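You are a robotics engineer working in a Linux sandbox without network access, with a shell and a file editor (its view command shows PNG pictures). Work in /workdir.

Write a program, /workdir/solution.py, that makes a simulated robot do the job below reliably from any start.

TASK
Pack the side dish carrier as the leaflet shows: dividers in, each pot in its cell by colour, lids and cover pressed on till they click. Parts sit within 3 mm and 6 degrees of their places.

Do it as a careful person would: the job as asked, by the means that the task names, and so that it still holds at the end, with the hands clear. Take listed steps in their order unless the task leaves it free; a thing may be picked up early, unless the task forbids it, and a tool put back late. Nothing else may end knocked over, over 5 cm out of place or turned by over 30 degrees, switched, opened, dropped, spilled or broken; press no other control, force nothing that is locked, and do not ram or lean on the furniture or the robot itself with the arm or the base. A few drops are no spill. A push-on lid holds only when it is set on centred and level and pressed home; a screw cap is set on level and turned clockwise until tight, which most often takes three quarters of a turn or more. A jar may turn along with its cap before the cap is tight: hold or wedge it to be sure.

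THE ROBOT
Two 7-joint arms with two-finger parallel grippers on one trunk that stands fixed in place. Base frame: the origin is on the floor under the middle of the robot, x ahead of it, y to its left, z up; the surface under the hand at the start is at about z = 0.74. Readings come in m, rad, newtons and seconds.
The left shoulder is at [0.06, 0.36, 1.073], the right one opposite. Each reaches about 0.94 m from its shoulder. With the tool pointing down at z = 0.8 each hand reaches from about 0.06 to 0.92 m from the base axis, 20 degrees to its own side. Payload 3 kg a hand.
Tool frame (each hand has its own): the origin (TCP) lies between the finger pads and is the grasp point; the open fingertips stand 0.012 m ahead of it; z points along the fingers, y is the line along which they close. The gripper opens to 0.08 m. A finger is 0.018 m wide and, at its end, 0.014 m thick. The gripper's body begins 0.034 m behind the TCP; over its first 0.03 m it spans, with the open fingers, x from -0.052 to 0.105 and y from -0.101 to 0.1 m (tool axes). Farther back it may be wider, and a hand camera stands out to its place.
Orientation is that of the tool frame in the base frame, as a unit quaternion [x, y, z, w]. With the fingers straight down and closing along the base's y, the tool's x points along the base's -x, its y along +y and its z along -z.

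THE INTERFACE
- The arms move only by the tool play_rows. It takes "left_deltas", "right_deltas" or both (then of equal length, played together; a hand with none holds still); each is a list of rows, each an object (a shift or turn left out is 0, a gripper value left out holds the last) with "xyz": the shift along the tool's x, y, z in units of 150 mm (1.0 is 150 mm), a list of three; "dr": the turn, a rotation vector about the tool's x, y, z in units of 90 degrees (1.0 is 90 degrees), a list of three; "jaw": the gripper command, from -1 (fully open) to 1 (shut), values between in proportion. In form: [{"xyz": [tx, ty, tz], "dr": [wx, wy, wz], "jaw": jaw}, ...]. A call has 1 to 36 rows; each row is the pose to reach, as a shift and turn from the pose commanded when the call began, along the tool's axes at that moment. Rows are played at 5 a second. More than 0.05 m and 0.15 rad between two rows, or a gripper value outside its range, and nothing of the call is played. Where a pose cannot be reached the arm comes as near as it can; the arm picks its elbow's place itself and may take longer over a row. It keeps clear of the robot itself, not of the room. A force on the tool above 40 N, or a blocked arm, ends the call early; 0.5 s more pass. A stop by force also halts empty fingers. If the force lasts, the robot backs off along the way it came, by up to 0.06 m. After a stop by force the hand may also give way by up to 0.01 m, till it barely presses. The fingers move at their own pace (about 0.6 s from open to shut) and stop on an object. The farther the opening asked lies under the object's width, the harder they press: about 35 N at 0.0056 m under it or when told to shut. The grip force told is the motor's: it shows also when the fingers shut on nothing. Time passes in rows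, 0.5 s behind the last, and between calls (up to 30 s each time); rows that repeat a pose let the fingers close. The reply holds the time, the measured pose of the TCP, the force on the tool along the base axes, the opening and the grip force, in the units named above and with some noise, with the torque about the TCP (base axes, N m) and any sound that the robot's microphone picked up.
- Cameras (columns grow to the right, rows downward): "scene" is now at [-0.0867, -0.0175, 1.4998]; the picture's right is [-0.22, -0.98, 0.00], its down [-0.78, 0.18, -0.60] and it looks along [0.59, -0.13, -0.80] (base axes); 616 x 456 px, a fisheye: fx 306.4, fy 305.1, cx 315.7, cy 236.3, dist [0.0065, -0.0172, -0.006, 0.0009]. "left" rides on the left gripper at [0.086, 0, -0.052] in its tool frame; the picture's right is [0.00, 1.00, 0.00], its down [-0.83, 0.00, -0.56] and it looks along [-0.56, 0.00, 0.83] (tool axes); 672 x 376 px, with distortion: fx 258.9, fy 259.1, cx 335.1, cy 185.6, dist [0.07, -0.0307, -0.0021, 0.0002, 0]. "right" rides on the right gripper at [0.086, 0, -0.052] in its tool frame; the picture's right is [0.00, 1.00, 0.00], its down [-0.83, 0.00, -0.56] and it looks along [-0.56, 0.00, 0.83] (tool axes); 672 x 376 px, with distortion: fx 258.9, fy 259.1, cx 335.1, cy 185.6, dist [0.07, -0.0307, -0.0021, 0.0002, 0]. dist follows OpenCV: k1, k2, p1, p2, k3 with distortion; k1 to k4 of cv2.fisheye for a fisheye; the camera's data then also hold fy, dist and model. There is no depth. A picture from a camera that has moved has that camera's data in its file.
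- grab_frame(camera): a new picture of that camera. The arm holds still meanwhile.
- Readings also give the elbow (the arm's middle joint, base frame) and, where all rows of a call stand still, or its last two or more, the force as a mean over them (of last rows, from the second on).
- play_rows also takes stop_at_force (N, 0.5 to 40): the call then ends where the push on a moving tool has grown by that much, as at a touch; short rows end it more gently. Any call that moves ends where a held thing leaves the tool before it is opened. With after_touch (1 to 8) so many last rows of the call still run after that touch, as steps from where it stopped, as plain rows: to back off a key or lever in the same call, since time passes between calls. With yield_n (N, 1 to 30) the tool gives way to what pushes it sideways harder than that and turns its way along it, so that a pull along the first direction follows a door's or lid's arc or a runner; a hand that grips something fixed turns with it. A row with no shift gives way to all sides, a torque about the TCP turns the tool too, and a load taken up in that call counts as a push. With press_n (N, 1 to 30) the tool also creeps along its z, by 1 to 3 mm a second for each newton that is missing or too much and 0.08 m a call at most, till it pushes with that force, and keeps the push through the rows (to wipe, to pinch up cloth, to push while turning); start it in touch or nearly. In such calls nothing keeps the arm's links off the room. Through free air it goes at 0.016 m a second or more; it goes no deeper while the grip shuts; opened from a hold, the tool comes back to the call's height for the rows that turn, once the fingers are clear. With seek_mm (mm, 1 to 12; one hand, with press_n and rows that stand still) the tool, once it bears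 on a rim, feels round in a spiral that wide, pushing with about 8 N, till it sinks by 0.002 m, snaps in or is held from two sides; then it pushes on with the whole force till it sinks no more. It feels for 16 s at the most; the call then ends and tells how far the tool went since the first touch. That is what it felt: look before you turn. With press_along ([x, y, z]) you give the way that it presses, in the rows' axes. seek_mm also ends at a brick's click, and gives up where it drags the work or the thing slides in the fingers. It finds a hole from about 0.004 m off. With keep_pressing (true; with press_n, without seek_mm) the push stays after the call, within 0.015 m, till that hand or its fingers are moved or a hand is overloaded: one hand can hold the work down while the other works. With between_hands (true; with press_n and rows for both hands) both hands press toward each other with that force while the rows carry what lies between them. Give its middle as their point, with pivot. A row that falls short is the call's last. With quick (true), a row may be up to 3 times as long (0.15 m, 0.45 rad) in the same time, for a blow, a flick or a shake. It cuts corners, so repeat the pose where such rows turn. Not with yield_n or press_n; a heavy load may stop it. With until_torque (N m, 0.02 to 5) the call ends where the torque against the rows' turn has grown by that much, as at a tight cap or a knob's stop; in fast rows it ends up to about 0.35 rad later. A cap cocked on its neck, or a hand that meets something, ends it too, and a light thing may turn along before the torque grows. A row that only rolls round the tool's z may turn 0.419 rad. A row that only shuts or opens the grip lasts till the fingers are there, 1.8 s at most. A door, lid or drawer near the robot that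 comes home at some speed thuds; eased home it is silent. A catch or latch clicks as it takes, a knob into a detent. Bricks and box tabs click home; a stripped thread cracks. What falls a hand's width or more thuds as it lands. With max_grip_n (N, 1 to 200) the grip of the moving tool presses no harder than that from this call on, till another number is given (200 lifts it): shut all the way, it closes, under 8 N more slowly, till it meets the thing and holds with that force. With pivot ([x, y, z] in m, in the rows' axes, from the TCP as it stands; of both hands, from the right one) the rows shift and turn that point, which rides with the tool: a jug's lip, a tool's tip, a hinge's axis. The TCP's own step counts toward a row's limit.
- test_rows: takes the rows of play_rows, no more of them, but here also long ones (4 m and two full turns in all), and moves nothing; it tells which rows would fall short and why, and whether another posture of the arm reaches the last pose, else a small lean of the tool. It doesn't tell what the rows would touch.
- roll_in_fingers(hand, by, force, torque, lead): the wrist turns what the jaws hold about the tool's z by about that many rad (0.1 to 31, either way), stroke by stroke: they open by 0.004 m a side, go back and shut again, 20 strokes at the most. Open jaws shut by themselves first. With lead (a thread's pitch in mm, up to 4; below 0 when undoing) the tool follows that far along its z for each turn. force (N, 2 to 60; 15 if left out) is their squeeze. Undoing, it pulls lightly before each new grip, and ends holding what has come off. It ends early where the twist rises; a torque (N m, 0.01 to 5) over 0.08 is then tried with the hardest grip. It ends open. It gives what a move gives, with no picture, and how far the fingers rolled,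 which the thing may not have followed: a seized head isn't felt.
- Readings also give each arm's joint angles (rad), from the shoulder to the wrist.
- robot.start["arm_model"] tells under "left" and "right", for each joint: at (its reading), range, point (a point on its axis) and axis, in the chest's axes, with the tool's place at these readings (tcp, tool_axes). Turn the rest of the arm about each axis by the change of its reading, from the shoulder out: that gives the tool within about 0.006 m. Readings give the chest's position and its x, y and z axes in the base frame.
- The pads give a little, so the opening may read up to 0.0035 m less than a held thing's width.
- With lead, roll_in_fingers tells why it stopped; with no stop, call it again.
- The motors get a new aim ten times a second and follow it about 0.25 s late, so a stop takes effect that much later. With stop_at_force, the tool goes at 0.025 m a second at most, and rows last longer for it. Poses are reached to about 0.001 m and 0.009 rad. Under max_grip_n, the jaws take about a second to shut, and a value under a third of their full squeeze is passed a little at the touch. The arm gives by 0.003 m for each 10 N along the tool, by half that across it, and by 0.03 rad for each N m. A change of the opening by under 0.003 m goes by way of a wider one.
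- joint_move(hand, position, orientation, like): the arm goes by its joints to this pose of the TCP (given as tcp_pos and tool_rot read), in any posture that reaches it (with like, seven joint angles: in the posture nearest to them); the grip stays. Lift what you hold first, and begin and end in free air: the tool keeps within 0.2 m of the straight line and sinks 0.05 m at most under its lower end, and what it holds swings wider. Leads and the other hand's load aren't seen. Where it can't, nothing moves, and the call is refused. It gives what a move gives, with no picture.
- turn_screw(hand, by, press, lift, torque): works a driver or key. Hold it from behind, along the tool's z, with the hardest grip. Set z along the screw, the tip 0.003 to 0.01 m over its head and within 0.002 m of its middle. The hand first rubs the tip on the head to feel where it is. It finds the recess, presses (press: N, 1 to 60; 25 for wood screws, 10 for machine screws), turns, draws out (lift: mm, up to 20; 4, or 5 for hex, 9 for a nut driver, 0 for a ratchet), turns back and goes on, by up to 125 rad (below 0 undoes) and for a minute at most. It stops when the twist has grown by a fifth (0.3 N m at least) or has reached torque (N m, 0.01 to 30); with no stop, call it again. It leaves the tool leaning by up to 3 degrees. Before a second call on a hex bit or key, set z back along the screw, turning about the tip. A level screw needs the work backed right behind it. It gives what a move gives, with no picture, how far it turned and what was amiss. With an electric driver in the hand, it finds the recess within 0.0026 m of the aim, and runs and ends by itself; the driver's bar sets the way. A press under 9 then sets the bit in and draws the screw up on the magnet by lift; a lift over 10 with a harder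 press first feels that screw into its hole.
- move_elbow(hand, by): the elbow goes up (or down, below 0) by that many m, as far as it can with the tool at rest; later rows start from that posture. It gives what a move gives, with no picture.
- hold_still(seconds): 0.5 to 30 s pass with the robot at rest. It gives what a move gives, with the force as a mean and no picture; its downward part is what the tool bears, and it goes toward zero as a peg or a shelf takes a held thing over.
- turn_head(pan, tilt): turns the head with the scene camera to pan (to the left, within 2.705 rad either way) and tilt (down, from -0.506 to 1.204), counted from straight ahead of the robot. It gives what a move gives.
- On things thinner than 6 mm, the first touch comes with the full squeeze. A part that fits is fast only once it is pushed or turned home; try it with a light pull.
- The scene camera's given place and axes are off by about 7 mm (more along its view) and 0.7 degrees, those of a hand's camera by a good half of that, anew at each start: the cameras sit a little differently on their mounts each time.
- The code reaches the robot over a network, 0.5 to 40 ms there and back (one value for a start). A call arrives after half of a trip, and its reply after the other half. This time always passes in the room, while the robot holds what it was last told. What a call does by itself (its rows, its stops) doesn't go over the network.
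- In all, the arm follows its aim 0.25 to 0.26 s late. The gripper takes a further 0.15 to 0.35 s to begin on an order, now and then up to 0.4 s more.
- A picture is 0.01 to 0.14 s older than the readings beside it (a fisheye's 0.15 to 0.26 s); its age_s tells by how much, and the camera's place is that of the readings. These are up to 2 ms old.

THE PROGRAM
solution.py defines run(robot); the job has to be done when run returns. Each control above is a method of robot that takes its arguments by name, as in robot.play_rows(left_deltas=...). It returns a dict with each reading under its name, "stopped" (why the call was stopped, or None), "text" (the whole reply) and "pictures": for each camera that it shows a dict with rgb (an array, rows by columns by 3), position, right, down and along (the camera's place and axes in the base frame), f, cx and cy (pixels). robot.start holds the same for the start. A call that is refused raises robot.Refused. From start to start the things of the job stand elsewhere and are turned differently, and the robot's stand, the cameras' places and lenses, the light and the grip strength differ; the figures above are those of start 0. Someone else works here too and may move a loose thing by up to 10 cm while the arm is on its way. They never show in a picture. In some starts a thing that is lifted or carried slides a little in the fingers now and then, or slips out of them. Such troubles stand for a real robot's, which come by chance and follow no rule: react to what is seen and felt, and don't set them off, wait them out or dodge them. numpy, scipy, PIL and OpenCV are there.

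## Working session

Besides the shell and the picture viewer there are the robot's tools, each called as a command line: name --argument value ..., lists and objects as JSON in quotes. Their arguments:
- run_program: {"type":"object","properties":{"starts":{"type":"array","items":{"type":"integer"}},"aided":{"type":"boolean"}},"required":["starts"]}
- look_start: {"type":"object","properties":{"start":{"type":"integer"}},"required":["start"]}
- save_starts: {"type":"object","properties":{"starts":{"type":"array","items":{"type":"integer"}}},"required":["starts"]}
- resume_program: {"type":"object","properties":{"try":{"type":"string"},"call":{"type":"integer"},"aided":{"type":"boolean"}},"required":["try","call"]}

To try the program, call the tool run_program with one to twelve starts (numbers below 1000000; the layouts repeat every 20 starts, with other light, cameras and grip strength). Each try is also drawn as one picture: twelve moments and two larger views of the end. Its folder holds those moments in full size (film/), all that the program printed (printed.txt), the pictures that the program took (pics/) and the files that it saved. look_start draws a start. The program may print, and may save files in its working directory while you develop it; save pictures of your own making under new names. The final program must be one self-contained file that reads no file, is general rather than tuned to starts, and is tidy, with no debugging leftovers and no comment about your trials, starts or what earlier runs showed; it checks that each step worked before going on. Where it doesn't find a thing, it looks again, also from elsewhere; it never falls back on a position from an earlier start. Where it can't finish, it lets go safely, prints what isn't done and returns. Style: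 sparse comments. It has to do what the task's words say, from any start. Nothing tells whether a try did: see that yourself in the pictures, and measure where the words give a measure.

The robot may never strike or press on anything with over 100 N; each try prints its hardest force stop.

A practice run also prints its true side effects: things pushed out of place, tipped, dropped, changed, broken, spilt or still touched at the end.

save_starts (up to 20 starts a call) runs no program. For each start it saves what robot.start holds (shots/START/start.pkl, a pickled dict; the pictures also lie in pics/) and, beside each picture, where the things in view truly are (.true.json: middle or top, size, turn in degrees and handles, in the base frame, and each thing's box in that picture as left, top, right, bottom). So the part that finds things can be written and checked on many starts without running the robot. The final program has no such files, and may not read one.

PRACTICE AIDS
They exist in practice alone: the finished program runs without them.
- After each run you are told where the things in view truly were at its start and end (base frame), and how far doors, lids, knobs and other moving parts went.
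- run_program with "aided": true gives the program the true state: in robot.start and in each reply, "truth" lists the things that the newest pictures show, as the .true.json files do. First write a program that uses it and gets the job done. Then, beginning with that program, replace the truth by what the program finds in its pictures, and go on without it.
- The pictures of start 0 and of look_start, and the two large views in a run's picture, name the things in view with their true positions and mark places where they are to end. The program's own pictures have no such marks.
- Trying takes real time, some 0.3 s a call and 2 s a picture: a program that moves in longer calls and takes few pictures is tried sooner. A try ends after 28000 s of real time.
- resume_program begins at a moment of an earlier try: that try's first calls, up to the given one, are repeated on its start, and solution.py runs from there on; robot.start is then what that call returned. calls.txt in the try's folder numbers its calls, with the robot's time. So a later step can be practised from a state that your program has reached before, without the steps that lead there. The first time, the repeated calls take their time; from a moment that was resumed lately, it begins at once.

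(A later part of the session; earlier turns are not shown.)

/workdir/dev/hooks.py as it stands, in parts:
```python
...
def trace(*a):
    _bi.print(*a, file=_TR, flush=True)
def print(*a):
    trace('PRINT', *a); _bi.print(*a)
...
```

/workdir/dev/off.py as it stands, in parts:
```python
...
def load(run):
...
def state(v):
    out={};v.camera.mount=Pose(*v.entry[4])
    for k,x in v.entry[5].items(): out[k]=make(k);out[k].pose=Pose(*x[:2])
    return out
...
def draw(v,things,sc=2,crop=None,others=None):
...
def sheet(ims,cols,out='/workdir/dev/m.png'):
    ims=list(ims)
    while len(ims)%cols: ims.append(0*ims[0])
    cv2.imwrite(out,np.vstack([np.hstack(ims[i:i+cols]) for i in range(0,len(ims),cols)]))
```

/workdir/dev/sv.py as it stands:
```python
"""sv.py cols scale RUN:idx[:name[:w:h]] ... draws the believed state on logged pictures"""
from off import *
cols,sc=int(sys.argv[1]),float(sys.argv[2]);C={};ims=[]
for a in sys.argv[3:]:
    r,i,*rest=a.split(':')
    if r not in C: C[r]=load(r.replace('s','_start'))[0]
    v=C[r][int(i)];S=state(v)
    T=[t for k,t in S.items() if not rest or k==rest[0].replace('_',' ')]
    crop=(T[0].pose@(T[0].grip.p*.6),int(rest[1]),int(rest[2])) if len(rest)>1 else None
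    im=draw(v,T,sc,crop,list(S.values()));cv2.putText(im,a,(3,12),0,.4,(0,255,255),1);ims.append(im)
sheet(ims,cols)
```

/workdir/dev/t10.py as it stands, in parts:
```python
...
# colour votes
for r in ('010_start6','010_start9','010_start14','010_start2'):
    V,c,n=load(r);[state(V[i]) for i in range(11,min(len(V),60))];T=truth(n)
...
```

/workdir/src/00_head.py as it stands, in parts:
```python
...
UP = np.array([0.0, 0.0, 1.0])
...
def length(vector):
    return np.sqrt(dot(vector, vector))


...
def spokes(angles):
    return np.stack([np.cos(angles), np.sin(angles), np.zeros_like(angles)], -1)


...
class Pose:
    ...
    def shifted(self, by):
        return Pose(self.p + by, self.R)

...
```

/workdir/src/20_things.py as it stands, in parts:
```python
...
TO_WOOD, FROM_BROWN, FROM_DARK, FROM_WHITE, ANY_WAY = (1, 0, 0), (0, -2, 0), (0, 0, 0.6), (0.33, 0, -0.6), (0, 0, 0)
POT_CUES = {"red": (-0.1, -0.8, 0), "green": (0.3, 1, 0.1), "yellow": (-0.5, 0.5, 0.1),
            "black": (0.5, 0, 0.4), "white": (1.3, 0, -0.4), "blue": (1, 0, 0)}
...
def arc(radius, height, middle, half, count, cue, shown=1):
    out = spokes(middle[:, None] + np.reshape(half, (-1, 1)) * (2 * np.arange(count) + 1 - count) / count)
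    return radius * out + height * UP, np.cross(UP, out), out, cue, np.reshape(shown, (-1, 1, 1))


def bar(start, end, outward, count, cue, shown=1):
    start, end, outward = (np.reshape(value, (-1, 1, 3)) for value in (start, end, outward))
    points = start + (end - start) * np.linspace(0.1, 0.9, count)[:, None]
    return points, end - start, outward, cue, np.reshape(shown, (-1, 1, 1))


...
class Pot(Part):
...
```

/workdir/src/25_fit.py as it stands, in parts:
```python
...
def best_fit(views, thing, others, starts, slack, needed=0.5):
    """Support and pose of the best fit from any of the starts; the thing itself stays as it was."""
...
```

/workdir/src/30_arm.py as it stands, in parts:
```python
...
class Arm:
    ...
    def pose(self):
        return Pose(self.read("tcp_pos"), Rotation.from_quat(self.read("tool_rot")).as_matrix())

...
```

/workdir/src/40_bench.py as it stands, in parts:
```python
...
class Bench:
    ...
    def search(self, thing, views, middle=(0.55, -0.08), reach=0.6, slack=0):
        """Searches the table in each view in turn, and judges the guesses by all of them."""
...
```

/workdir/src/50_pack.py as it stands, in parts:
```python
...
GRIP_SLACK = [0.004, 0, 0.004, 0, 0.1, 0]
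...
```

```bash
cd /workdir; cat > dev/tr.sh <<'EOF'
#!/bin/bash
# tr.sh RUN pattern before after
grep -E -B${3:-4} -A${4:-4} "$2" /workdir/runs/${1/s/_start}/trace.txt | cut -d'|' -f1 | sed -e "s/{'stop_at_force': \(.\)}/feel/; s/  */ /g; s/; the commanded pose is now the measured one//" | cut -c1-${5:-200}
EOF
chmod +x dev/tr.sh; echo ==1; dev/tr.sh 011s1 'PRINT (Try|The red)' 6 7; echo ==7; dev/tr.sh 011s7 'PRINT (Try)' 5 5
```

```text
==1
 #85 t154.8 l n18 [0.4188 0.5216 0.9992] y0.20 e[-1.2 1.6 -0.8] [-4 0 0] F[0.0, -0.1, -0.1] w0.0794 
 #86 t158.9 r n17 [0.3157 0.2207 0.8796] y1.04 e[3. 1.8 1. ] [-5 1 -4] F[0.0, -0.7, 0.1] w0.0799 
 #87 picture 31 right
track red pot None 0.86->0.96 fit 0.96 [ 0.2 -0.8 0. ] [0 0 0] at [0.3249 0.2388 0.74 ] y1.047 moved 0.9 err[-0.1 -0.2] 0s
 #88 t160.3 r n4 [0.3268 0.2389 0.8173] y1.04 e[ 1.9 0.1 -0.2] [-5 1 -4] F[0.7, -0.7, -0.6] w0.0799 
 #89 t162.3 r n8 [0.3274 0.2404 0.7982] y1.04 e[ 2.5 1.6 10.7] [-5 1 -4] F[-0.8, -0.5, 0.0] w0.0799 feel TOUCH 
PRINT Trying again: the hand met something on its way down to the red pot.
 #90 t163.6 r n4 [0.3268 0.2403 0.8281] y1.04 e[-0.6 -0.1 -0.1] [-5 1 -4] F[-0.4, 0.7, -0.5] w0.0799 
PLAN red pot right [ 0. 0. 47.5] [0. 0. 0.] 0.0 2.36
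 #91 t165.2 r n4 [0.312 0.2183 0.8795] y1.04 e[-1. 0.2 0.9] [-5 1 -4] F[-0.5, -0.5, -0.3] w0.0799 
 #92 picture 32 right
track red pot None 0.00->0.84 at [0.3909 0.2093 0.74 ] y-0.000 moved 72.3 err[0.9 0.3] 0s
PRINT The red pot has moved.
PLAN red pot right [ 0. 0. 47.5] [0. 0. 0.] 0.79 2.36
 #93 t166.9 r n4 [0.374 0.1913 0.8778] y0.78 e[ 0. -1.1 -0.8] [-3 3 -1] F[0.1, -1.1, -0.7] w0.0799 
 #94 picture 33 right
track red pot None 0.84->0.84 fit 0.84 [-0.4 -0.1 0. ] [0 0 0] at [0.3904 0.2091 0.74 ] y0.785 moved 0.5 err[0.4 0.1] 0s
 #95 t168.4 r n4 [0.3901 0.2084 0.8174] y0.78 e[-0.3 -0.7 -0.1] [-3 3 -1] F[-0.1, 0.6, -0.6] w0.0799 
 #96 t170.6 r n8 [0.3903 0.2089 0.787 ] y0.78 e[-0.1 -0.2 -0.5] [-3 3 -1] F[-1.0, 0.5, 0.2] w0.0799 feel 
 #97 picture 34 right
--
 #126 t216.7 r n8 [0.4693 0.2008 0.7887] y1.04 e[ 0.6 -0.6 1.2] [ 0 4 -4] F[-0.4, 0.1, -0.3] w0.0801 feel 
 #127 picture 42 right
gone? yellow pot False sight 1.00 share 0.97
 #128 t219.4 r n3 [0.4697 0.2008 0.7873] y1.04 e[ 1. -0.6 -0.2] [-2 3 -4] F[0.8, -1.0, 0.1] w0.0511 {'max_grip_n': 20} 
 #129 t220.7 r n4 [0.4689 0.2007 0.8034] y1.04 e[ 0. -0.6 0.9] [ 0 4 -4] F[0.3, -0.3, -1.1] w0.0511 
 #130 t222.8 r n21 [0.4717 0.1502 0.8516] y1.01 e[-17.4 385.6 1. ] [ 3 -1 305] F[0.0, -0.8, 0.8] w0.0208 stopped in row 8 (right hand): the held thing left the tool 
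PRINT Trying again: the right arm did not arrive (stopped in row 8 (right hand): the held thing left the tool).
 #131 t224.4 r n2 [0.4712 0.1522 0.8507] y1.01 e[-0.5 2. -0.9] [ 1 -2 0] F[-0.2, 0.4, -0.1] w0.06 
 #132 t225.7 r n4 [0.4711 0.1522 0.8809] y1.01 e[-0.3 1. -0.2] [ 0 -1 0] F[0.1, -0.1, -0.4] w0.06 
 #133 t227.7 r n7 [0.3897 0.1176 0.965 ] y0.39 e[-0.7 0.9 -0.6] [-3 4 -4] F[-0.2, 0.0, 0.0] w0.0802 
 #134 picture 43 right
 #135 t230.8 r n12 [0.4828 0.0622 0.9659] y1.69 e[ 0.4 -0.8 0.3] [ 2 0 -1] F[-0.3, 0.0, 0.6] w0.0802 
 #136 picture 44 right
detect yellow pot True 0.02->0.99 at [0.4881 0.1894 0.74 ] y-0.000 moved 42.3 err[0.1 0.4] 0s
==7
track yellow pot None 0.89->0.92 fit 0.92 [-0.2 -0.4 0. ] [0 0 0] at [0.5888 0.1581 0.74 ] y0.785 moved 0.4 err[-0.2 0.1] 0s
 #119 t204.3 r n4 [0.5898 0.1573 0.8159] y0.79 e[ 1. -0.8 -1.6] [-5 2 3] F[-0.6, 0.8, 0.2] w0.0801 
 #120 t206.4 r n8 [0.5874 0.157 0.787 ] y0.79 e[-1.4 -1.1 -0.5] [-4 0 3] F[-0.6, 0.1, -0.4] w0.0801 feel 
 #121 picture 40 right
gone? yellow pot True sight 1.00 share 0.10
PRINT Trying again: the yellow pot is not between the fingers.
 #122 t207.8 r n4 [0.588 0.1579 0.8176] y0.79 e[-0.6 -0. 0.2] [-4 0 3] F[0.2, 0.8, -0.5] w0.0801 
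PLAN yellow pot right [ 0. 0. 47.5] [0. 0. 0.] 0.0 2.36
 #123 t209.5 r n4 [0.5717 0.1399 0.8794] y0.79 e[-0.2 -1.3 0.8] [-4 0 3] F[-0.1, -0.2, -0.7] w0.0801 
 #124 picture 41 right
PRINT Trying again: the yellow pot is not where it was.
 #125 t211.0 r n4 [0.5703 0.1417 0.9088] y0.79 e[-1.6 0.7 0.1] [-4 0 3] F[1.4, 0.1, 0.4] w0.0801 
 #126 t212.7 r n6 [0.5044 0.1343 0.9646] y0.28 e[ 0.3 0.1 -1. ] [-3 0 0] F[-0.7, -0.3, -0.1] w0.0801 
 #127 picture 42 right
 #128 t215.7 r n12 [0.5887 0.0696 0.9657] y1.57 e[-0.5 -0.5 0.1] [-2 4 -3] F[-0.7, -0.6, -0.4] w0.0801 
 #129 picture 43 right
--
 #164 picture 53 right
gone? black pot False sight 0.70 share 1.00
 #165 t270.9 r n3 [ 0.5731 -0.0698 0.7915] y-0.04 e[-0.2 -0.1 0. ] [ 4 2 -5] F[-0.1, 0.3, -0.3] w0.0511 {'max_grip_n': 20} 
 #166 t272.3 r n4 [ 0.5739 -0.07 0.8061] y-0.04 e[ 0.6 -0.2 -0.4] [ 4 2 -5] F[0.8, 0.3, -1.0] w0.0511 
 #167 t274.2 r n12 [ 0.5745 -0.069 0.8383] y0.12 e[-0.7 -0.1 -1.2] [ -2 -1 -629] F[-0.2, 0.1, 0.7] w0.0113 stopped in row 8 (right hand): the held thing left the tool 
PRINT Trying again: the right arm did not arrive (stopped in row 8 (right hand): the held thing left the tool).
 #168 t276.0 r n2 [ 0.5743 -0.069 0.8382] y0.13 e[-0.2 -0. -0.1] [0 0 6] F[0.8, 0.0, -0.1] w0.0599 
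 #169 t277.3 r n4 [ 0.5739 -0.0697 0.8686] y0.13 e[-0.5 -0.7 0.4] [0 0 3] F[0.0, -0.8, 0.7] w0.0599 
 #170 t278.9 r n5 [ 0.4863 -0.0711 0.9671] y0.02 e[-0.4 -0.7 1.5] [-2 2 5] F[-1.1, 0.7, 0.2] w0.08 
 #171 picture 54 right
 #172 t281.9 r n12 [ 0.5536 -0.1537 0.9652] y1.32 e[ 1.2 0.5 -0.4] [2 2 1] F[0.3, 0.3, 0.9] w0.08 
```

```bash
cd /workdir; echo ==4; dev/tr.sh 011s4 'PRINT (Try|The right)' 9 9;  echo ==10; dev/tr.sh 011s10 'PRINT (Try|The long)' 3 2 400
```

```text
==4
 #76 t144.8 l n4 [0.6111 0.0619 0.7914] y-1.36 e[ 0.3 0. -0.4] [ 3 -2 -4] F[0.2, 0.3, 0.8] w0.0025 
 #77 t149.1 l n19 [ 0.437 -0.0042 0.8239] y0.00 e[ 0.1 -0.4 0.7] [-2 4 -1] F[0.3, 0.8, -0.8] w0.0023 
 #78 picture 27 left
 #79 picture 28 right
check_grip right short divider None 0.18->0.18 fit 0.33 [-4.1 0. 2.9] [ 0 -18 0] at [ 0.4552 -0.0042 0.7926] y0.002 moved 0.0 err[ 2.2 -0.2] 0s
gone? pan False sight 1.32 share 0.87
 #80 t150.7 l n3 [ 0.4376 -0.0028 0.8155] y0.00 e[0.7 1. 0.3] [-2 4 -1] F[-0.1, -0.7, -0.5] w0.0023 
 #81 t152.1 l n12 [ 0.4376 -0.0032 0.8043] y0.00 e[ 0.7 0.6 34.1] [-2 2 -3] F[0.2, -0.7, 0.1] w0.0023 feel TOUCH 
 #82 t154.7 l n10 [ 0.4382 -0.0039 0.8034] y0.00 e[ 0.6 -0.7 -0.9] [-4 -6 0] F[-0.7, 0.8, 8.5] w0.0023 {'press_n': 10, 'yield_n': 3} 
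PRINT Trying again: the right short divider stopped 28 mm over its seat.
 #83 t156.1 l n4 [ 0.4368 -0.0021 0.8296] y0.00 e[-1.4 1.8 -3.8] [2 6 0] F[0.0, -0.2, 0.1] w0.0023 
 #84 t157.2 l n3 [ 0.4373 -0.0045 0.8229] y0.00 e[ 0.4 -0.7 -0.3] [-2 0 -1] F[0.9, -0.7, -0.5] w0.0023 
 #85 picture 29 left
 #86 picture 30 right
check_grip right short divider None 0.23->0.23 fit 0.24 [-4. 0. 4.1] [ 0 -21 0] at [ 0.4556 -0.0045 0.7917] y0.002 moved 0.0 err[ 2.6 -0.5] 0s
gone? pan False sight 1.32 share 0.87
 #87 t158.8 l n3 [ 0.4376 -0.0043 0.8145] y0.00 e[ 0.7 -0.5 -0.7] [-2 0 -1] F[0.2, -1.1, -0.5] w0.0023 
 #88 t160.4 l n12 [ 0.4374 -0.0047 0.8042] y0.00 e[ 0.5 -0.9 34. ] [ 8 2 -1] F[-0.1, 0.3, -0.4] w0.0023 feel TOUCH 
 #89 t162.9 l n10 [ 0.4377 -0.0055 0.8031] y0.01 e[ 0.3 -0.8 -1.1] [-2 -6 4] F[0.4, 0.5, 8.0] w0.0023 {'press_n': 10, 'yield_n': 3} 
PRINT Trying again: the right short divider stopped 28 mm over its seat.
 #90 t164.3 l n4 [ 0.4362 -0.0043 0.8286] y0.00 e[-1.5 1.2 -4.5] [ 4 10 -2] F[0.3, -0.6, -0.1] w0.0023 
 #91 t165.4 l n3 [ 0.4373 -0.0044 0.8241] y0.00 e[ 0.4 -0.6 0.9] [ 2 4 -1] F[-0.5, 0.7, -0.2] w0.0023 
 #92 picture 31 left
 #93 picture 32 right
PRINT The right short divider sits 24 mm off in the fingers.
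check_grip right short divider None 0.29->0.70 fit 0.37 [-3.5 -0. 1.8] [ 0 -46 0] at [ 0.45 -0.0043 0.7837] y0.002 moved 24.2 err[-4. -0.3] 0s
gone? pan False sight 1.32 share 0.87
 #94 t167.2 l n4 [ 0.4344 -0.0039 0.821 ] y-0.00 e[ 0.4 -0.1 0.3] [ 0 3 -5] F[0.3, 0.6, 0.0] w0.0023 
 #95 t170.2 l n12 [ 0.4344 -0.0046 0.7822] y-0.00 e[ 0.4 -0.8 6.5] [ 0 3 -5] F[0.1, 1.1, 0.0] w0.0023 feel TOUCH 
 #96 t171.6 l n2 [ 0.4344 -0.0046 0.7821] y-0.00 e[ 0. -0. -0.1] [ 2 4 -3] F[0.2, -0.5, -0.9] w0.0124 
 #97 t172.9 l n4 [ 0.4353 -0.0041 0.8107] y-0.00 e[ 0.9 0.5 -1.4] [ 0 4 -3] F[-0.4, -0.5, 0.7] w0.0124 
 #98 t174.9 l n7 [0.4624 0.0126 0.9312] y-0.00 e[-1.2 -0.7 -0.3] [ 2 -6 2] F[0.0, -0.4, 0.6] w0.0799 
 #99 picture 33 left
 #100 picture 34 right
--
 #180 picture 55 left
track blue pot None 0.93->0.93 fit 0.93 [ 0. -0.4 0. ] [0 0 0] at [0.4582 0.2045 0.74 ] y-0.524 moved 0.4 err[0.2 0.5] 0s
 #181 t304.5 l n4 [0.4581 0.2024 0.8172] y-0.53 e[-0.1 -2.1 -0.3] [ 1 4 -5] F[0.3, -0.2, 0.5] w0.0797 
 #182 t306.6 l n8 [0.4585 0.2047 0.7872] y-0.53 e[ 0.3 0.2 -0.3] [ 1 4 -5] F[-0.5, 0.1, -0.3] w0.0797 feel 
 #183 picture 56 left
gone? blue pot False sight 1.00 share 0.91
 #184 t308.9 l n3 [0.4584 0.2048 0.7872] y-0.53 e[ 0.2 0.3 -0.3] [ 3 3 -2] F[-0.6, -1.2, -0.4] w0.051 {'max_grip_n': 20} 
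 #185 t310.2 l n4 [0.4587 0.2052 0.8022] y-0.53 e[ 0.5 0.7 -0.3] [ 3 3 -2] F[0.2, 0.1, -1.4] w0.051 
 #186 t313.2 l n18 [0.4331 0.0418 0.8486] y-0.69 e[11.9 79.8 9.4] [ 3 1 92] F[0.0, -1.4, -0.8] w0.0113 stopped in row 12 (left hand): the held thing left the tool 
PRINT Trying again: the left arm did not arrive (stopped in row 12 (left hand): the held thing left the tool).
 #187 t314.7 l n2 [0.4333 0.0438 0.8483] y-0.69 e[ 0.2 2. -0.3] [0 0 0] F[-0.3, 0.0, 0.1] w0.0598 
 #188 t316.1 l n4 [0.4336 0.0435 0.8789] y-0.69 e[0.4 0.7 0.5] [-1 -2 0] F[0.1, -0.9, -0.3] w0.0598 
 #189 t317.8 l n6 [0.346 0.0607 0.9666] y-0.21 e[-0.8 0.7 1. ] [-2 -4 -6] F[0.5, -0.1, 0.6] w0.0797 
 #190 picture 57 left
 #191 t320.9 l n12 [0.4274 0.131 0.9657] y-1.51 e[0.1 1.2 0.1] [-2 -2 -1] F[0.0, -0.3, -0.6] w0.0797 
 #192 picture 58 left
detect blue pot False 0.00->0.00 at [0.433 0.042 0.74 ] y-0.692 moved 0.0 err[ -13. -156.] 0s
detect blue pot False 0.00->0.00 at [0.433 0.042 0.74 ] y-0.692 moved 0.0 err[ -13. -156.] 0s
 #193 t324.7 l n15 [0.4209 0.5212 1.0012] y0.20 e[0.9 1.2 1.2] [0 0 2] F[0.7, 0.7, -0.7] w0.0797 
--
 #208 t351.2 r n12 [ 0.2754 -0.0755 0.9643] y0.30 e[-0.6 0.7 -1.3] [ 2 -1 1] F[0.8, 0.2, -0.5] w0.0801 
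 #209 picture 65 right
 #210 t354.2 r n12 [ 0.3625 -0.1378 0.9661] y1.60 e[-0.2 0.2 0.5] [ 0 8 -3] F[0.4, 0.4, -0.5] w0.0801 
 #211 picture 66 right
detect blue pot False 0.09->0.09 at [0.433 0.042 0.74 ] y-0.692 moved 0.0 err[ -13. -156.] 0s
detect blue pot True 0.09->0.58 at [0.4463 0.2003 0.74 ] y-0.000 moved 158.9 err[0.3 2.3] 0s
PLAN blue pot right [ 0. 0. 47.5] [0. 0. 0.] 1.05 2.36
 #212 t357.3 r n10 [0.4333 0.1792 0.8784] y1.04 e[-1. -0.4 -0.2] [-2 -1 -4] F[-0.7, -0.3, 0.9] w0.0801 
 #213 picture 67 right
PRINT Trying again: the blue pot is not where it was.
 #214 t358.8 r n4 [0.4346 0.1788 0.9099] y1.05 e[ 0.4 -0.8 1.3] [ 1 -2 -2] F[0.3, -0.3, 1.0] w0.0801 
 #215 t360.8 r n7 [0.3685 0.1614 0.9658] y0.46 e[0.8 0.8 0.2] [ 0 -1 -5] F[-0.4, 1.2, -0.2] w0.0801 
 #216 picture 68 right
 #217 t363.8 r n12 [0.4636 0.1145 0.9661] y1.76 e[0.2 0.5 0.5] [-4 4 -2] F[0.6, -0.3, -0.6] w0.0801 
 #218 picture 69 right
detect blue pot False 0.32->0.32 at [0.4463 0.2003 0.74 ] y1.047 moved 0.0 err[0.3 2.3] 0s
detect blue pot False 0.32->0.32 at [0.4463 0.2003 0.74 ] y1.047 moved 0.0 err[0.3 2.3] 0s
 #219 t368.0 r n15 [ 0.4624 -0.1158 0.9656] y-0.05 e[ 0.3 0.3 -0. ] [ 1 0 -3] F[-0.2, -0.1, -0.1] w0.0801 
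 #220 picture 70 right
==10
 #38 t86.1 r n12 [ 0.6114 -0.1331 0.8251] y1.65 e[ 0.4 -1.5 0.8] [ 4 -1 -2] F[0.6, -0.1, -0.6] w0.0023 
 #39 picture 15 right
 #40 picture 16 left
PRINT The long divider sits 6 mm off in the fingers.
check_grip long divider None 0.44->0.79 fit 0.79 [ 0.7 -0. -4.6] [ 0 -10 0] at [ 0.6113 -0.1316 0.7882] y1.646 moved 5.7 err[0.3 1.4] 0s
gone? pan False sight 1.24 share 0.92
--
PLAN yellow pot right [ 0. 0. 48.7] [ 0. -0.2 0. ] 0.79 2.54
 #119 t211.8 l n17 [0.4206 0.5202 1.0018] y0.20 e[0.6 0.2 1.8] [0 0 2] F[-0.4, 0.0, -0.2] w0.0799 
 #120 t216.3 r n19 [0.559 0.1989 0.8837] y0.79 e[2.5 0.8 5.1] [4 2 0] F[0.3, 0.8, -0.1] w0.08 
PRINT Trying again: the right arm did not arrive (out of reach).
 #121 t217.6 r n4 [0.5576 0.1978 0.9123] y0.79 e[-1.4 -1.1 -1.4] [4 1 0] F[-0.3, 0.3, -0.1] w0.08 
PLAN yellow pot right [ 0. 0. 48.7] [ 0. -0.2 0. ] 0.0 2.54
```

```bash
cd /workdir/dev; python sv.py 2 1 011s4:27:right_short_divider 011s4:28:right_short_divider 011s4:68:blue_pot 011s4:69:blue_pot 011s1:43:yellow_pot 011s1:32:red_pot; grep '#120' ../runs/011_start10/trace.txt;  grep -E '#(88|89) ' ../runs/011_start1/trace.txt; grep -E 'black' ../runs/011_start{1,7,10}/trace.txt | grep -E 'track|INSP|check' | cut -c19-150
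```

```text
  #120 t216.3 r n19 [0.559  0.1989 0.8837] y0.79 e[2.5 0.8 5.1] [4 2 0] F[0.3, 0.8, -0.1] w0.08    | [0.724, 0.85, 0.168, 1.279, -0.143, 1.023, 0.122]
  #88 t160.3 r n4 [0.3268 0.2389 0.8173] y1.04 e[ 1.9  0.1 -0.2] [-5  1 -4] F[0.7, -0.7, -0.6] w0.0799    | [1.147, 0.672, 0.005, 1.782, -0.005, 0.693, 0.113]
  #89 t162.3 r n8 [0.3274 0.2404 0.7982] y1.04 e[ 2.5  1.6 10.7] [-5  1 -4] F[-0.8, -0.5, 0.0] w0.0799 {'stop_at_force': 4} TOUCH  | [1.147, 0.714, 0.007, 1.766, -0.01, 0.667, 0.117]
/trace.txt:track black pot None 0.81->0.82 fit 0.82 [0.1 0.6 0. ] [0 0 0] at [0.3651 0.1399 0.74  ] y1.047 moved 0.6 err[ 0.1 -1.1] 
/trace.txt:check_grip black pot None 0.75->0.75 fit 0.81 [ 0.5 -0.  -1.2] [  0 -32   0] at [ 0.4326 -0.0948  0.7916] y0.702 moved 0.
/trace.txt:track black pot None 0.58->0.78 fit 0.78 [ 0.4 -2.1 -0. ] [0 0 0] at [ 0.4326 -0.0977  0.744 ] y0.703 moved 2.1 err[-0.4 
/trace.txt:INSPECT [('black pot', False, 3.4)]
/trace.txt:track black pot None 0.46->0.81 fit 0.81 [-0.9  2.4 -0. ] [0 0 0] at [ 0.4317 -0.0952  0.744 ] y-0.083 moved 2.6 err[-1.3
/trace.txt:check_grip black pot None 0.64->0.86 fit 0.86 [ 0.8  0.  -1.3] [  0 -48   0] at [ 0.434  -0.091   0.7907] y0.702 moved 3.
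/trace.txt:track black pot None 0.45->0.83 fit 0.83 [-1.  -3.6 -0. ] [0 0 0] at [ 0.4316 -0.0981  0.744 ] y0.702 moved 3.8 err[-0.4 
/trace.txt:INSPECT [('black pot', False, 3.8)]
/trace.txt:track black pot None 0.50->0.77 fit 0.77 [-0.9  2.5 -0. ] [0 0 0] at [ 0.4307 -0.0956  0.744 ] y-0.084 moved 2.7 err[-1.3
/trace.txt:check_grip black pot None 0.64->0.88 fit 0.88 [ 0.9  0.  -0.7] [  0 -26   0] at [ 0.4344 -0.0924  0.7918] y0.700 moved 2.
/trace.txt:track black pot None 0.33->0.78 fit 0.78 [-0.7 -3.4 -0. ] [0 0 0] at [ 0.4311 -0.0976  0.744 ] y0.702 moved 3.4 err[ 0.1 
/trace.txt:INSPECT [('black pot', False, 3.5)]
/trace.txt:track black pot None 0.43->0.82 fit 0.82 [-1.4  2.5 -0. ] [0 0 0] at [ 0.4296 -0.0952  0.744 ] y-0.083 moved 2.9 err[-1.4
/trace.txt:check_grip black pot None 0.12->0.78 fit 0.78 [ 2.8  0.  -0.6] [  0 -23   0] at [ 0.435  -0.0922  0.7911] y0.704 moved 4.
/trace.txt:track black pot None 0.47->0.89 fit 0.89 [-1.2 -2.2 -0. ] [0 0 0] at [ 0.4317 -0.0973  0.744 ] y0.704 moved 2.5 err[-0.3 
/trace.txt:INSPECT [('black pot', False, 3.0)]
/trace.txt:track black pot None 0.45->0.78 fit 0.78 [-1.1  2.5 -0. ] [0 0 0] at [ 0.4306 -0.0948  0.744 ] y-0.082 moved 2.7 err[-1.4
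/trace.txt:check_grip black pot None 0.59->0.82 fit 0.82 [ 1.8 -0.  -0.6] [  0 -15   0] at [ 0.434  -0.0928  0.7918] y0.696 moved 2.
/trace.txt:track black pot None 0.34->0.83 fit 0.83 [-1.1 -4.  -0. ] [0 0 0] at [ 0.4315 -0.0977  0.744 ] y0.706 moved 4.1 err[-0.5 
/trace.txt:INSPECT [('black pot', False, 3.4)]
/trace.txt:track black pot None 0.82->0.83 fit 0.83 [-0.8 -0.4  0. ] [0 0 0] at [0.5327 0.0435 0.74  ] y0.785 moved 0.9 err[-0.3 -1.
/trace.txt:check_grip black pot None 0.45->0.82 fit 0.82 [ 1.7 -0.  -1.6] [  0 -27   0] at [ 0.5794 -0.0671  0.7895] y0.754 moved 3.
/trace.txt:track black pot None 0.37->0.83 fit 0.83 [-1.4 -3.8 -0. ] [0 0 0] at [ 0.5741 -0.0721  0.744 ] y0.754 moved 4.0 err[-0.9 
/trace.txt:INSPECT [('black pot', False, 3.6)]
/trace.txt:track black pot None 0.35->0.76 fit 0.76 [-0.9  2.4 -0. ] [0 0 0] at [ 0.5733 -0.0697  0.744 ] y-0.031 moved 2.6 err[-1.7
0/trace.txt:track black pot None 0.70->0.82 fit 0.82 [-0.5  0.1  0. ] [0 0 0] at [0.5398 0.068  0.74  ] y0.785 moved 0.5 err[-0.2 -1
0/trace.txt:check_grip black pot None 0.60->0.85 fit 0.85 [ 1.8  0.  -1.4] [  0 -19   0] at [ 0.5743 -0.0656  0.7906] y0.858 moved 3
0/trace.txt:track black pot None 0.37->0.94 fit 0.51 [ 5.  -1.4 -0. ] [0 0 0] at [ 0.5706 -0.0707  0.744 ] y0.856 moved 4.9 err[-0.4
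0/trace.txt:INSPECT [('black pot', False, 4.5)]
0/trace.txt:track black pot None 0.47->0.73 fit 0.73 [-1.4  2.8 -0. ] [0 0 0] at [ 0.5692 -0.068   0.744 ] y0.071 moved 3.1 err[-1.8
0/trace.txt:check_grip black pot None 0.60->0.79 fit 0.79 [ 3.  -0.  -0.8] [ 0 -3  0] at [ 0.5746 -0.0637  0.7911] y0.860 moved 3.2 
0/trace.txt:track black pot None 0.28->0.80 fit 0.80 [-0.7 -4.2  0. ] [0 0 0] at [ 0.571  -0.0698  0.744 ] y0.861 moved 4.3 err[ 0. 
0/trace.txt:INSPECT [('black pot', False, 3.6)]
0/trace.txt:track black pot None 0.38->0.75 fit 0.75 [-1.8  2.4  0. ] [0 0 0] at [ 0.5693 -0.0674  0.744 ] y0.076 moved 3.0 err[-1.7
0/trace.txt:check_grip black pot None 0.56->0.84 fit 0.84 [ 2.7 -0.  -0.7] [ 0 -9  0] at [ 0.5737 -0.064   0.7913] y0.856 moved 3.2 
0/trace.txt:track black pot None 0.29->0.69 fit 0.66 [-2.1 -2.7 -0. ] [0 0 0] at [ 0.5694 -0.0691  0.744 ] y0.860 moved 3.4 err[-0.6
0/trace.txt:INSPECT [('black pot', False, 3.6)]
0/trace.txt:track black pot None 0.53->0.68 fit 0.68 [-0.5  1.8 -0. ] [0 0 0] at [ 0.5689 -0.0673  0.744 ] y0.075 moved 1.9 err[-1.1
0/trace.txt:check_grip black pot None 0.53->0.83 fit 0.83 [ 3.3  0.  -0.8] [0 1 0] at [ 0.5738 -0.0635  0.7909] y0.860 moved 3.3 err
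0/trace.txt:track black pot None 0.23->0.66 fit 0.66 [-3.  -3.6 -0. ] [0 0 0] at [ 0.5687 -0.0694  0.744 ] y0.865 moved 4.7 err[-1.3
0/trace.txt:INSPECT [('black pot', False, 4.4)]
0/trace.txt:track black pot None 0.48->0.69 fit 0.69 [-0.3  2.3 -0. ] [0 0 0] at [ 0.5684 -0.0671  0.744 ] y0.079 moved 2.3 err[-1.6
0/trace.txt:check_grip black pot None 0.60->0.82 fit 0.82 [ 2.9 -0.  -0.8] [ 0 -9  0] at [ 0.5728 -0.0641  0.7907] y0.865 moved 3.5 
0/trace.txt:track black pot None 0.33->0.83 fit 0.83 [-1.1 -3.8 -0. ] [0 0 0] at [ 0.57   -0.0703  0.744 ] y0.862 moved 3.9 err[-0. 
0/trace.txt:INSPECT [('black pot', False, 4.4)]
```

View /workdir/dev/m.png

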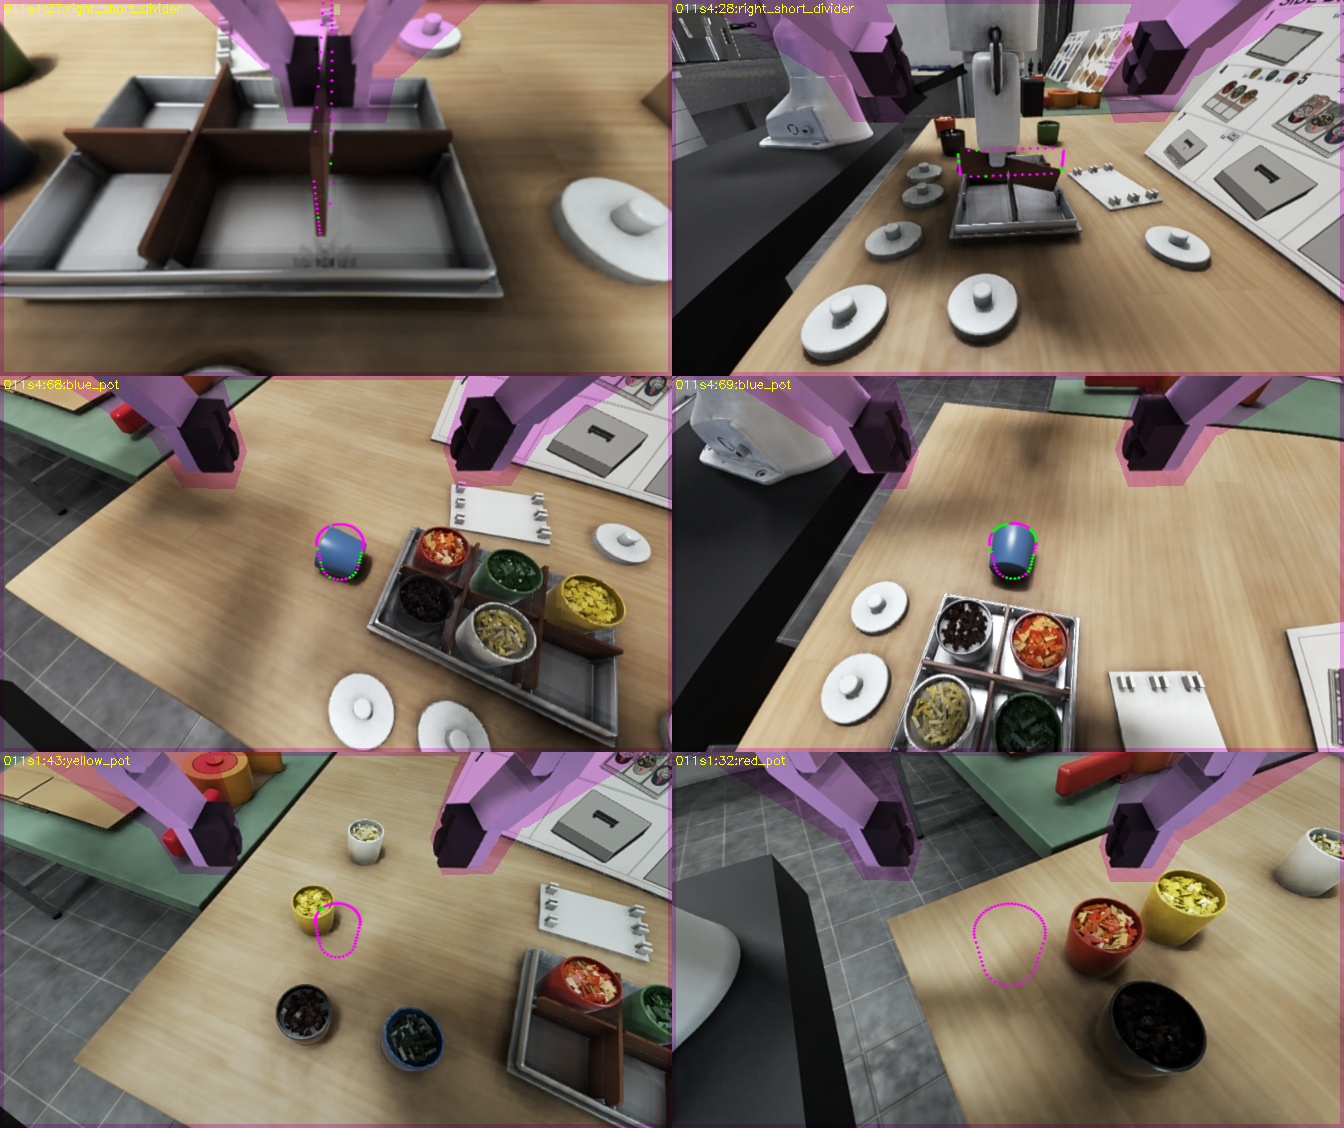

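```bash
cd /workdir/dev; grep -E -B1 '^(track|check_grip) black' ../runs/011_start10/trace.txt | grep pict | head -4; grep -E -B1 '^(track|check_grip) black' ../runs/011_start1/trace.txt | grep pict | head -4; cat > t11.py <<'EOF'
from off import *
NM=dict(red='kimchi', green='spinach', yellow='radish', black='black', white='sprout', blue='seaweed')
import re
def potviews(run,col):
    """views in which a pot was measured, with its true pose"""
    V=load(run)[0];last=None
    for l in open(f'../runs/{run}/trace.txt'):
        m=re.search(r'picture (\d+)',l)
        if m: last=int(m[1])
        m=re.match(r'(track|check_grip) (\w+) pot',l)
        if m and m[2] in col:
            v=V[last];S=state(v);t=S[m[2]+' pot'];T=[x for x in v.entry[6] if NM[m[2]] in x['name']]
            if not T: continue
            kind='held' if m[1]=='check_grip' else 'pan' if v.entry[5][t.name][2] else 'table'
            t.pose=Pose(np.array(T[0]['centre'])-t.pose.R@(0.023*UP),t.pose.R)
            yield v,t,list(S.values()),kind
if __name__=='__main__':
  ims=[]
  for run,c in(('011_start10','black'),('011_start1','black'),('011_start2','black'),('011_start8','white')):
    for v,t,S,k in list(potviews(run,[c]))[:3]:
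        d=length(v.pose.p-t.pose.p-.02*UP);sc=d/.057
        ims.append(cv2.resize(draw(v,[t],sc,(t.pose@(.026*UP),320/sc,320/sc),S),(220,220),interpolation=cv2.INTER_AREA))
  sheet(ims,6)
EOF
python t11.py
```

```text
  #139 picture 43 right
  #154 picture 47 right
  #169 picture 51 right
  #184 picture 55 right
  #154 picture 49 right
  #161 picture 51 right
  #169 picture 53 right
  #184 picture 57 right
```

View /workdir/dev/m.png

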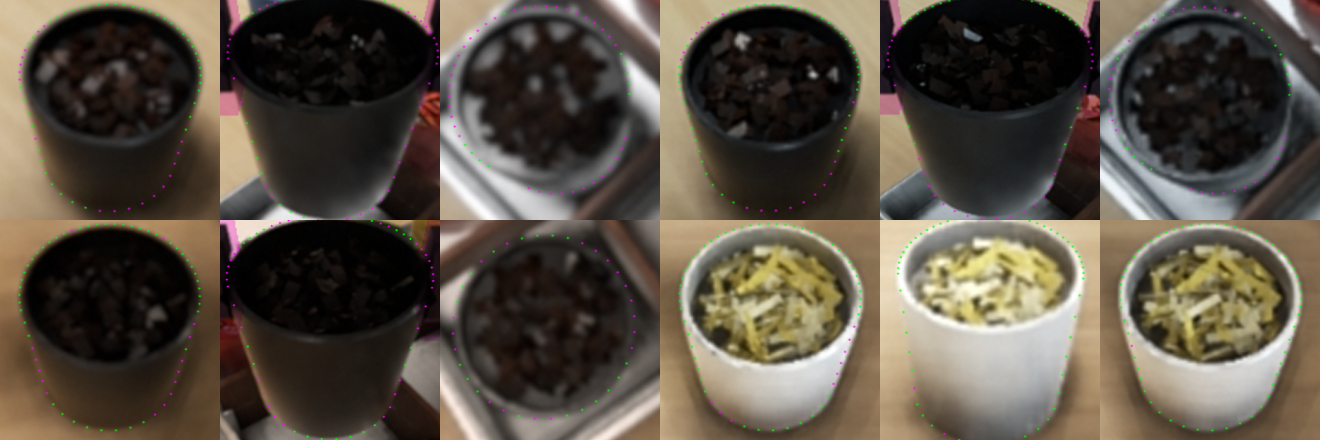

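```bash
cd /workdir/dev; cat > t12.py <<'EOF'
from t11 import *
import collections
D=[]
for run in sorted(glob.glob('../runs/01[01]_*')):
    run=run.split('/')[-1]
    if run=='010_start2':continue
    n=collections.Counter()
    for x in potviews(run,COL):
        n[x[1].name,x[3]]+=1
        if n[x[1].name,x[3]]<=2: D.append(x)
def variant(inner,foot_on=True,near_on=False,rim=.0258,cue2=None):
    def edges(self, eye, count):
        foot, low, high, cue = 0.0229, 0.001, 0.0458, cue2 or POT_CUES[self.colour]
        near = np.arctan2(eye[:, 1], eye[:, 0])
        half = np.arccos(np.clip((foot + (rim - foot) * eye[:, 2] / high) / (length(eye[:, :2]) + 1e-9), -1, 1))
        if near_on!=2: yield arc(rim, high, near + np.pi, np.pi - half, 3 * count, cue)
        if foot_on: yield arc(foot, low, near, half, count, cue, half > 0.5)
        if inner: yield arc(inner,high,near,np.pi,3*count,FROM_DARK)
        for out in (spokes(near + half), spokes(near - half)):
            yield bar(foot * out + low * UP, rim * out + high * UP, out, count // 2, cue, half > 1)
    return edges
def bench(name,e,cols):
    Pot.edges=e;rng=np.random.default_rng(0);E=collections.defaultdict(list)
    for v,t,S,k in D:
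        if t.colour not in cols: continue
        p0=t.pose
        if k=='held': s,p=best_fit([v],t,[],[p0],GRIP_SLACK,.3)
        else: s,p=best_fit([v],t,S,[p0.shifted([*rng.normal(0,.001,2),0])],t.level_slack)
        E[t.colour,k].append((length((p@(.015*UP)-p0@(.015*UP))[:2])*1000,s))
    for c in cols:
        print(f'{name:14}{c:7}',*[f'{k} n{len(a)} rms {np.sqrt((a[:,0]**2).mean()):.2f} max {a[:,0].max():.1f} s {a[:,1].mean():.2f}/{a[:,1].min():.2f} |' for k in('table','held','pan') for a in [np.array(E[c,k])]])
if __name__=='__main__':
    bench('base',variant(0),COL)
    bench('inner.0243',variant(.0243),COL)
    for r in(.0238,.0243): bench(f'nofoot{r}',variant(r,False),['black']);bench(f'innerOnly{r}',variant(r,False,2),['black'])
EOF
python t12.py
```

```text
base          red     table n12 rms 0.62 max 1.2 s 0.92/0.84 | held n11 rms 0.55 max 1.1 s 0.89/0.76 | pan n14 rms 0.76 max 1.5 s 0.95/0.73 |
base          green   table n11 rms 0.58 max 1.1 s 0.88/0.79 | held n11 rms 0.84 max 1.3 s 0.80/0.70 | pan n11 rms 0.78 max 1.4 s 0.97/0.86 |
base          yellow  table n13 rms 0.59 max 1.0 s 0.90/0.70 | held n11 rms 0.80 max 1.3 s 0.73/0.33 | pan n11 rms 0.77 max 1.2 s 0.96/0.72 |
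base          black   table n11 rms 0.94 max 1.6 s 0.81/0.70 | held n13 rms 1.38 max 3.0 s 0.80/0.66 | pan n14 rms 2.20 max 3.3 s 0.75/0.63 |
base          white   table n9 rms 0.61 max 1.3 s 0.93/0.80 | held n8 rms 0.96 max 1.4 s 0.73/0.56 | pan n8 rms 0.62 max 1.2 s 0.86/0.59 |
base          blue    table n8 rms 0.29 max 0.5 s 0.94/0.83 | held n8 rms 0.66 max 0.9 s 0.82/0.72 | pan n8 rms 0.65 max 0.9 s 0.98/0.97 |
inner.0243    red     table n12 rms 0.67 max 1.3 s 0.88/0.78 | held n11 rms 0.53 max 1.1 s 0.87/0.76 | pan n14 rms 0.67 max 1.4 s 0.87/0.67 |
inner.0243    green   table n11 rms 0.50 max 1.0 s 0.91/0.81 | held n11 rms 0.81 max 1.3 s 0.85/0.74 | pan n11 rms 0.71 max 1.4 s 0.92/0.78 |
inner.0243    yellow  table n13 rms 0.64 max 1.3 s 0.93/0.81 | held n11 rms 0.66 max 1.3 s 0.82/0.59 | pan n11 rms 0.62 max 0.9 s 0.95/0.82 |
inner.0243    black   table n11 rms 0.65 max 0.9 s 0.74/0.63 | held n13 rms 1.10 max 2.9 s 0.78/0.60 | pan n14 rms 1.70 max 2.5 s 0.65/0.53 |
inner.0243    white   table n9 rms 0.55 max 1.1 s 0.95/0.85 | held n8 rms 0.75 max 1.1 s 0.82/0.68 | pan n8 rms 0.58 max 1.1 s 0.90/0.60 |
inner.0243    blue    table n8 rms 0.45 max 0.6 s 0.96/0.91 | held n8 rms 0.54 max 0.7 s 0.88/0.80 | pan n8 rms 0.58 max 0.8 s 0.97/0.95 |
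nofoot0.0238  black   table n11 rms 0.72 max 1.0 s 0.70/0.61 | held n13 rms 1.24 max 2.3 s 0.70/0.64 | pan n14 rms 1.46 max 2.8 s 0.57/0.44 |
innerOnly0.0238black   table n11 rms 1.27 max 2.0 s 0.64/0.56 | held n13 rms 0.87 max 2.2 s 0.86/0.76 | pan n14 rms 0.82 max 1.7 s 0.68/0.58 |
nofoot0.0243  black   table n11 rms 0.78 max 1.0 s 0.80/0.58 | held n13 rms 1.29 max 2.5 s 0.82/0.65 | pan n14 rms 1.73 max 2.5 s 0.64/0.52 |
innerOnly0.0243black   table n11 rms 1.08 max 1.5 s 0.80/0.69 | held n13 rms 0.95 max 2.0 s 0.88/0.80 | pan n14 rms 0.98 max 1.9 s 0.70/0.56 |
```

```bash
cd /workdir/dev; cat > t13.py <<'EOF'
from t12 import *
def var(inner,gain,only,cue):
    def edges(self, eye, count):
        foot,rim, low, high = 0.0229,.0258, 0.001, 0.0458
        near = np.arctan2(eye[:, 1], eye[:, 0])
        half = np.arccos(np.clip((foot + (rim - foot) * eye[:, 2] / high) / (length(eye[:, :2]) + 1e-9), -1, 1))
        if not only: yield arc(rim, high, near + np.pi, np.pi - half, 3 * count, cue)
        if only<2: yield arc(foot, low, near, half, count, cue, half > (1 if only else .5))
        yield arc(inner,high,near,np.pi,3*count,(0,0,gain))
        for out in (spokes(near + half), spokes(near - half)):
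            yield bar(foot * out + low * UP, rim * out + high * UP, out, count // 2, cue, half > 1)
    return edges
for r,g,o,c in((.0243,1.2,0,(1,0,0.1)),(.024,1.2,1,(.5,0,.4)),(.0236,1.2,1,(.5,0,.4)),(.024,1.5,2,(.5,0,.4)),(.024,1.5,1,(.8,0,.4)),(.024,1.5,1,(0,0,0))):
    bench(f'{r} {g} {o}',var(r,g,o,c),['black'])
EOF
python t13.py
```

```text
0.0243 1.2 0  black   table n11 rms 0.73 max 1.0 s 0.73/0.57 | held n13 rms 1.14 max 2.4 s 0.67/0.53 | pan n14 rms 1.27 max 2.3 s 0.55/0.34 |
0.024 1.2 1   black   table n11 rms 0.89 max 1.5 s 0.69/0.60 | held n13 rms 0.82 max 2.6 s 0.80/0.68 | pan n14 rms 0.69 max 1.3 s 0.73/0.64 |
0.0236 1.2 1  black   table n11 rms 0.88 max 1.4 s 0.53/0.43 | held n13 rms 0.83 max 2.7 s 0.78/0.63 | pan n14 rms 0.69 max 1.9 s 0.72/0.56 |
0.024 1.5 2   black   table n11 rms 1.06 max 1.6 s 0.74/0.66 | held n13 rms 0.95 max 1.9 s 0.91/0.82 | pan n14 rms 0.68 max 1.3 s 0.73/0.61 |
0.024 1.5 1   black   table n11 rms 0.90 max 1.5 s 0.68/0.62 | held n13 rms 0.84 max 2.7 s 0.79/0.64 | pan n14 rms 0.68 max 1.3 s 0.73/0.61 |
0.024 1.5 1   black   table n11 rms 0.86 max 1.5 s 0.71/0.64 | held n13 rms 0.39 max 0.8 s 0.90/0.79 | pan n14 rms 0.68 max 1.3 s 0.74/0.61 |
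```

```bash
cd /workdir/dev; sed -i '/^for r,g,o,c/,$d' t13.py; cat >> t13.py <<'EOF'
bench('any1',var(.0242,1.2,1,(0,0,0)),COL);bench('any0',var(.0242,1.2,0,(0,0,0)),COL)
EOF
python t13.py
```

```text
any1          red     table n12 rms 0.59 max 1.1 s 0.89/0.76 | held n11 rms 0.68 max 1.4 s 0.90/0.73 | pan n14 rms 0.83 max 1.8 s 0.82/0.69 |
any1          green   table n11 rms 0.53 max 1.0 s 0.92/0.79 | held n11 rms 0.57 max 1.5 s 0.95/0.83 | pan n11 rms 0.87 max 1.5 s 0.92/0.81 |
any1          yellow  table n13 rms 0.66 max 1.4 s 0.98/0.93 | held n11 rms 0.45 max 0.8 s 0.94/0.80 | pan n11 rms 0.72 max 1.3 s 0.94/0.78 |
any1          black   table n11 rms 0.96 max 1.5 s 0.75/0.69 | held n13 rms 0.35 max 0.7 s 0.89/0.79 | pan n14 rms 0.84 max 1.8 s 0.71/0.54 |
any1          white   table n9 rms 0.45 max 0.6 s 0.94/0.82 | held n8 rms 0.58 max 0.9 s 0.89/0.73 | pan n8 rms 0.57 max 0.9 s 0.98/0.92 |
any1          blue    table n8 rms 0.61 max 0.9 s 0.95/0.89 | held n8 rms 0.52 max 0.9 s 0.89/0.83 | pan n8 rms 0.52 max 0.9 s 0.96/0.88 |
any0          red     table n12 rms 0.47 max 0.8 s 0.89/0.76 | held n11 rms 0.56 max 1.1 s 0.85/0.71 | pan n14 rms 0.58 max 1.1 s 0.87/0.67 |
any0          green   table n11 rms 0.54 max 1.2 s 0.86/0.75 | held n11 rms 0.37 max 0.9 s 0.89/0.76 | pan n11 rms 0.65 max 1.2 s 0.94/0.83 |
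any0          yellow  table n13 rms 0.67 max 1.4 s 0.83/0.72 | held n11 rms 0.35 max 0.6 s 0.89/0.82 | pan n11 rms 0.56 max 0.9 s 0.97/0.82 |
any0          black   table n11 rms 0.59 max 0.8 s 0.75/0.63 | held n13 rms 0.57 max 0.9 s 0.84/0.72 | pan n14 rms 1.50 max 2.7 s 0.70/0.56 |
any0          white   table n9 rms 0.57 max 1.3 s 0.94/0.73 | held n8 rms 0.45 max 1.1 s 0.86/0.73 | pan n8 rms 0.51 max 0.9 s 0.91/0.71 |
any0          blue    table n8 rms 0.37 max 0.6 s 0.98/0.94 | held n8 rms 0.62 max 1.0 s 0.87/0.80 | pan n8 rms 0.50 max 0.8 s 0.97/0.92 |
```

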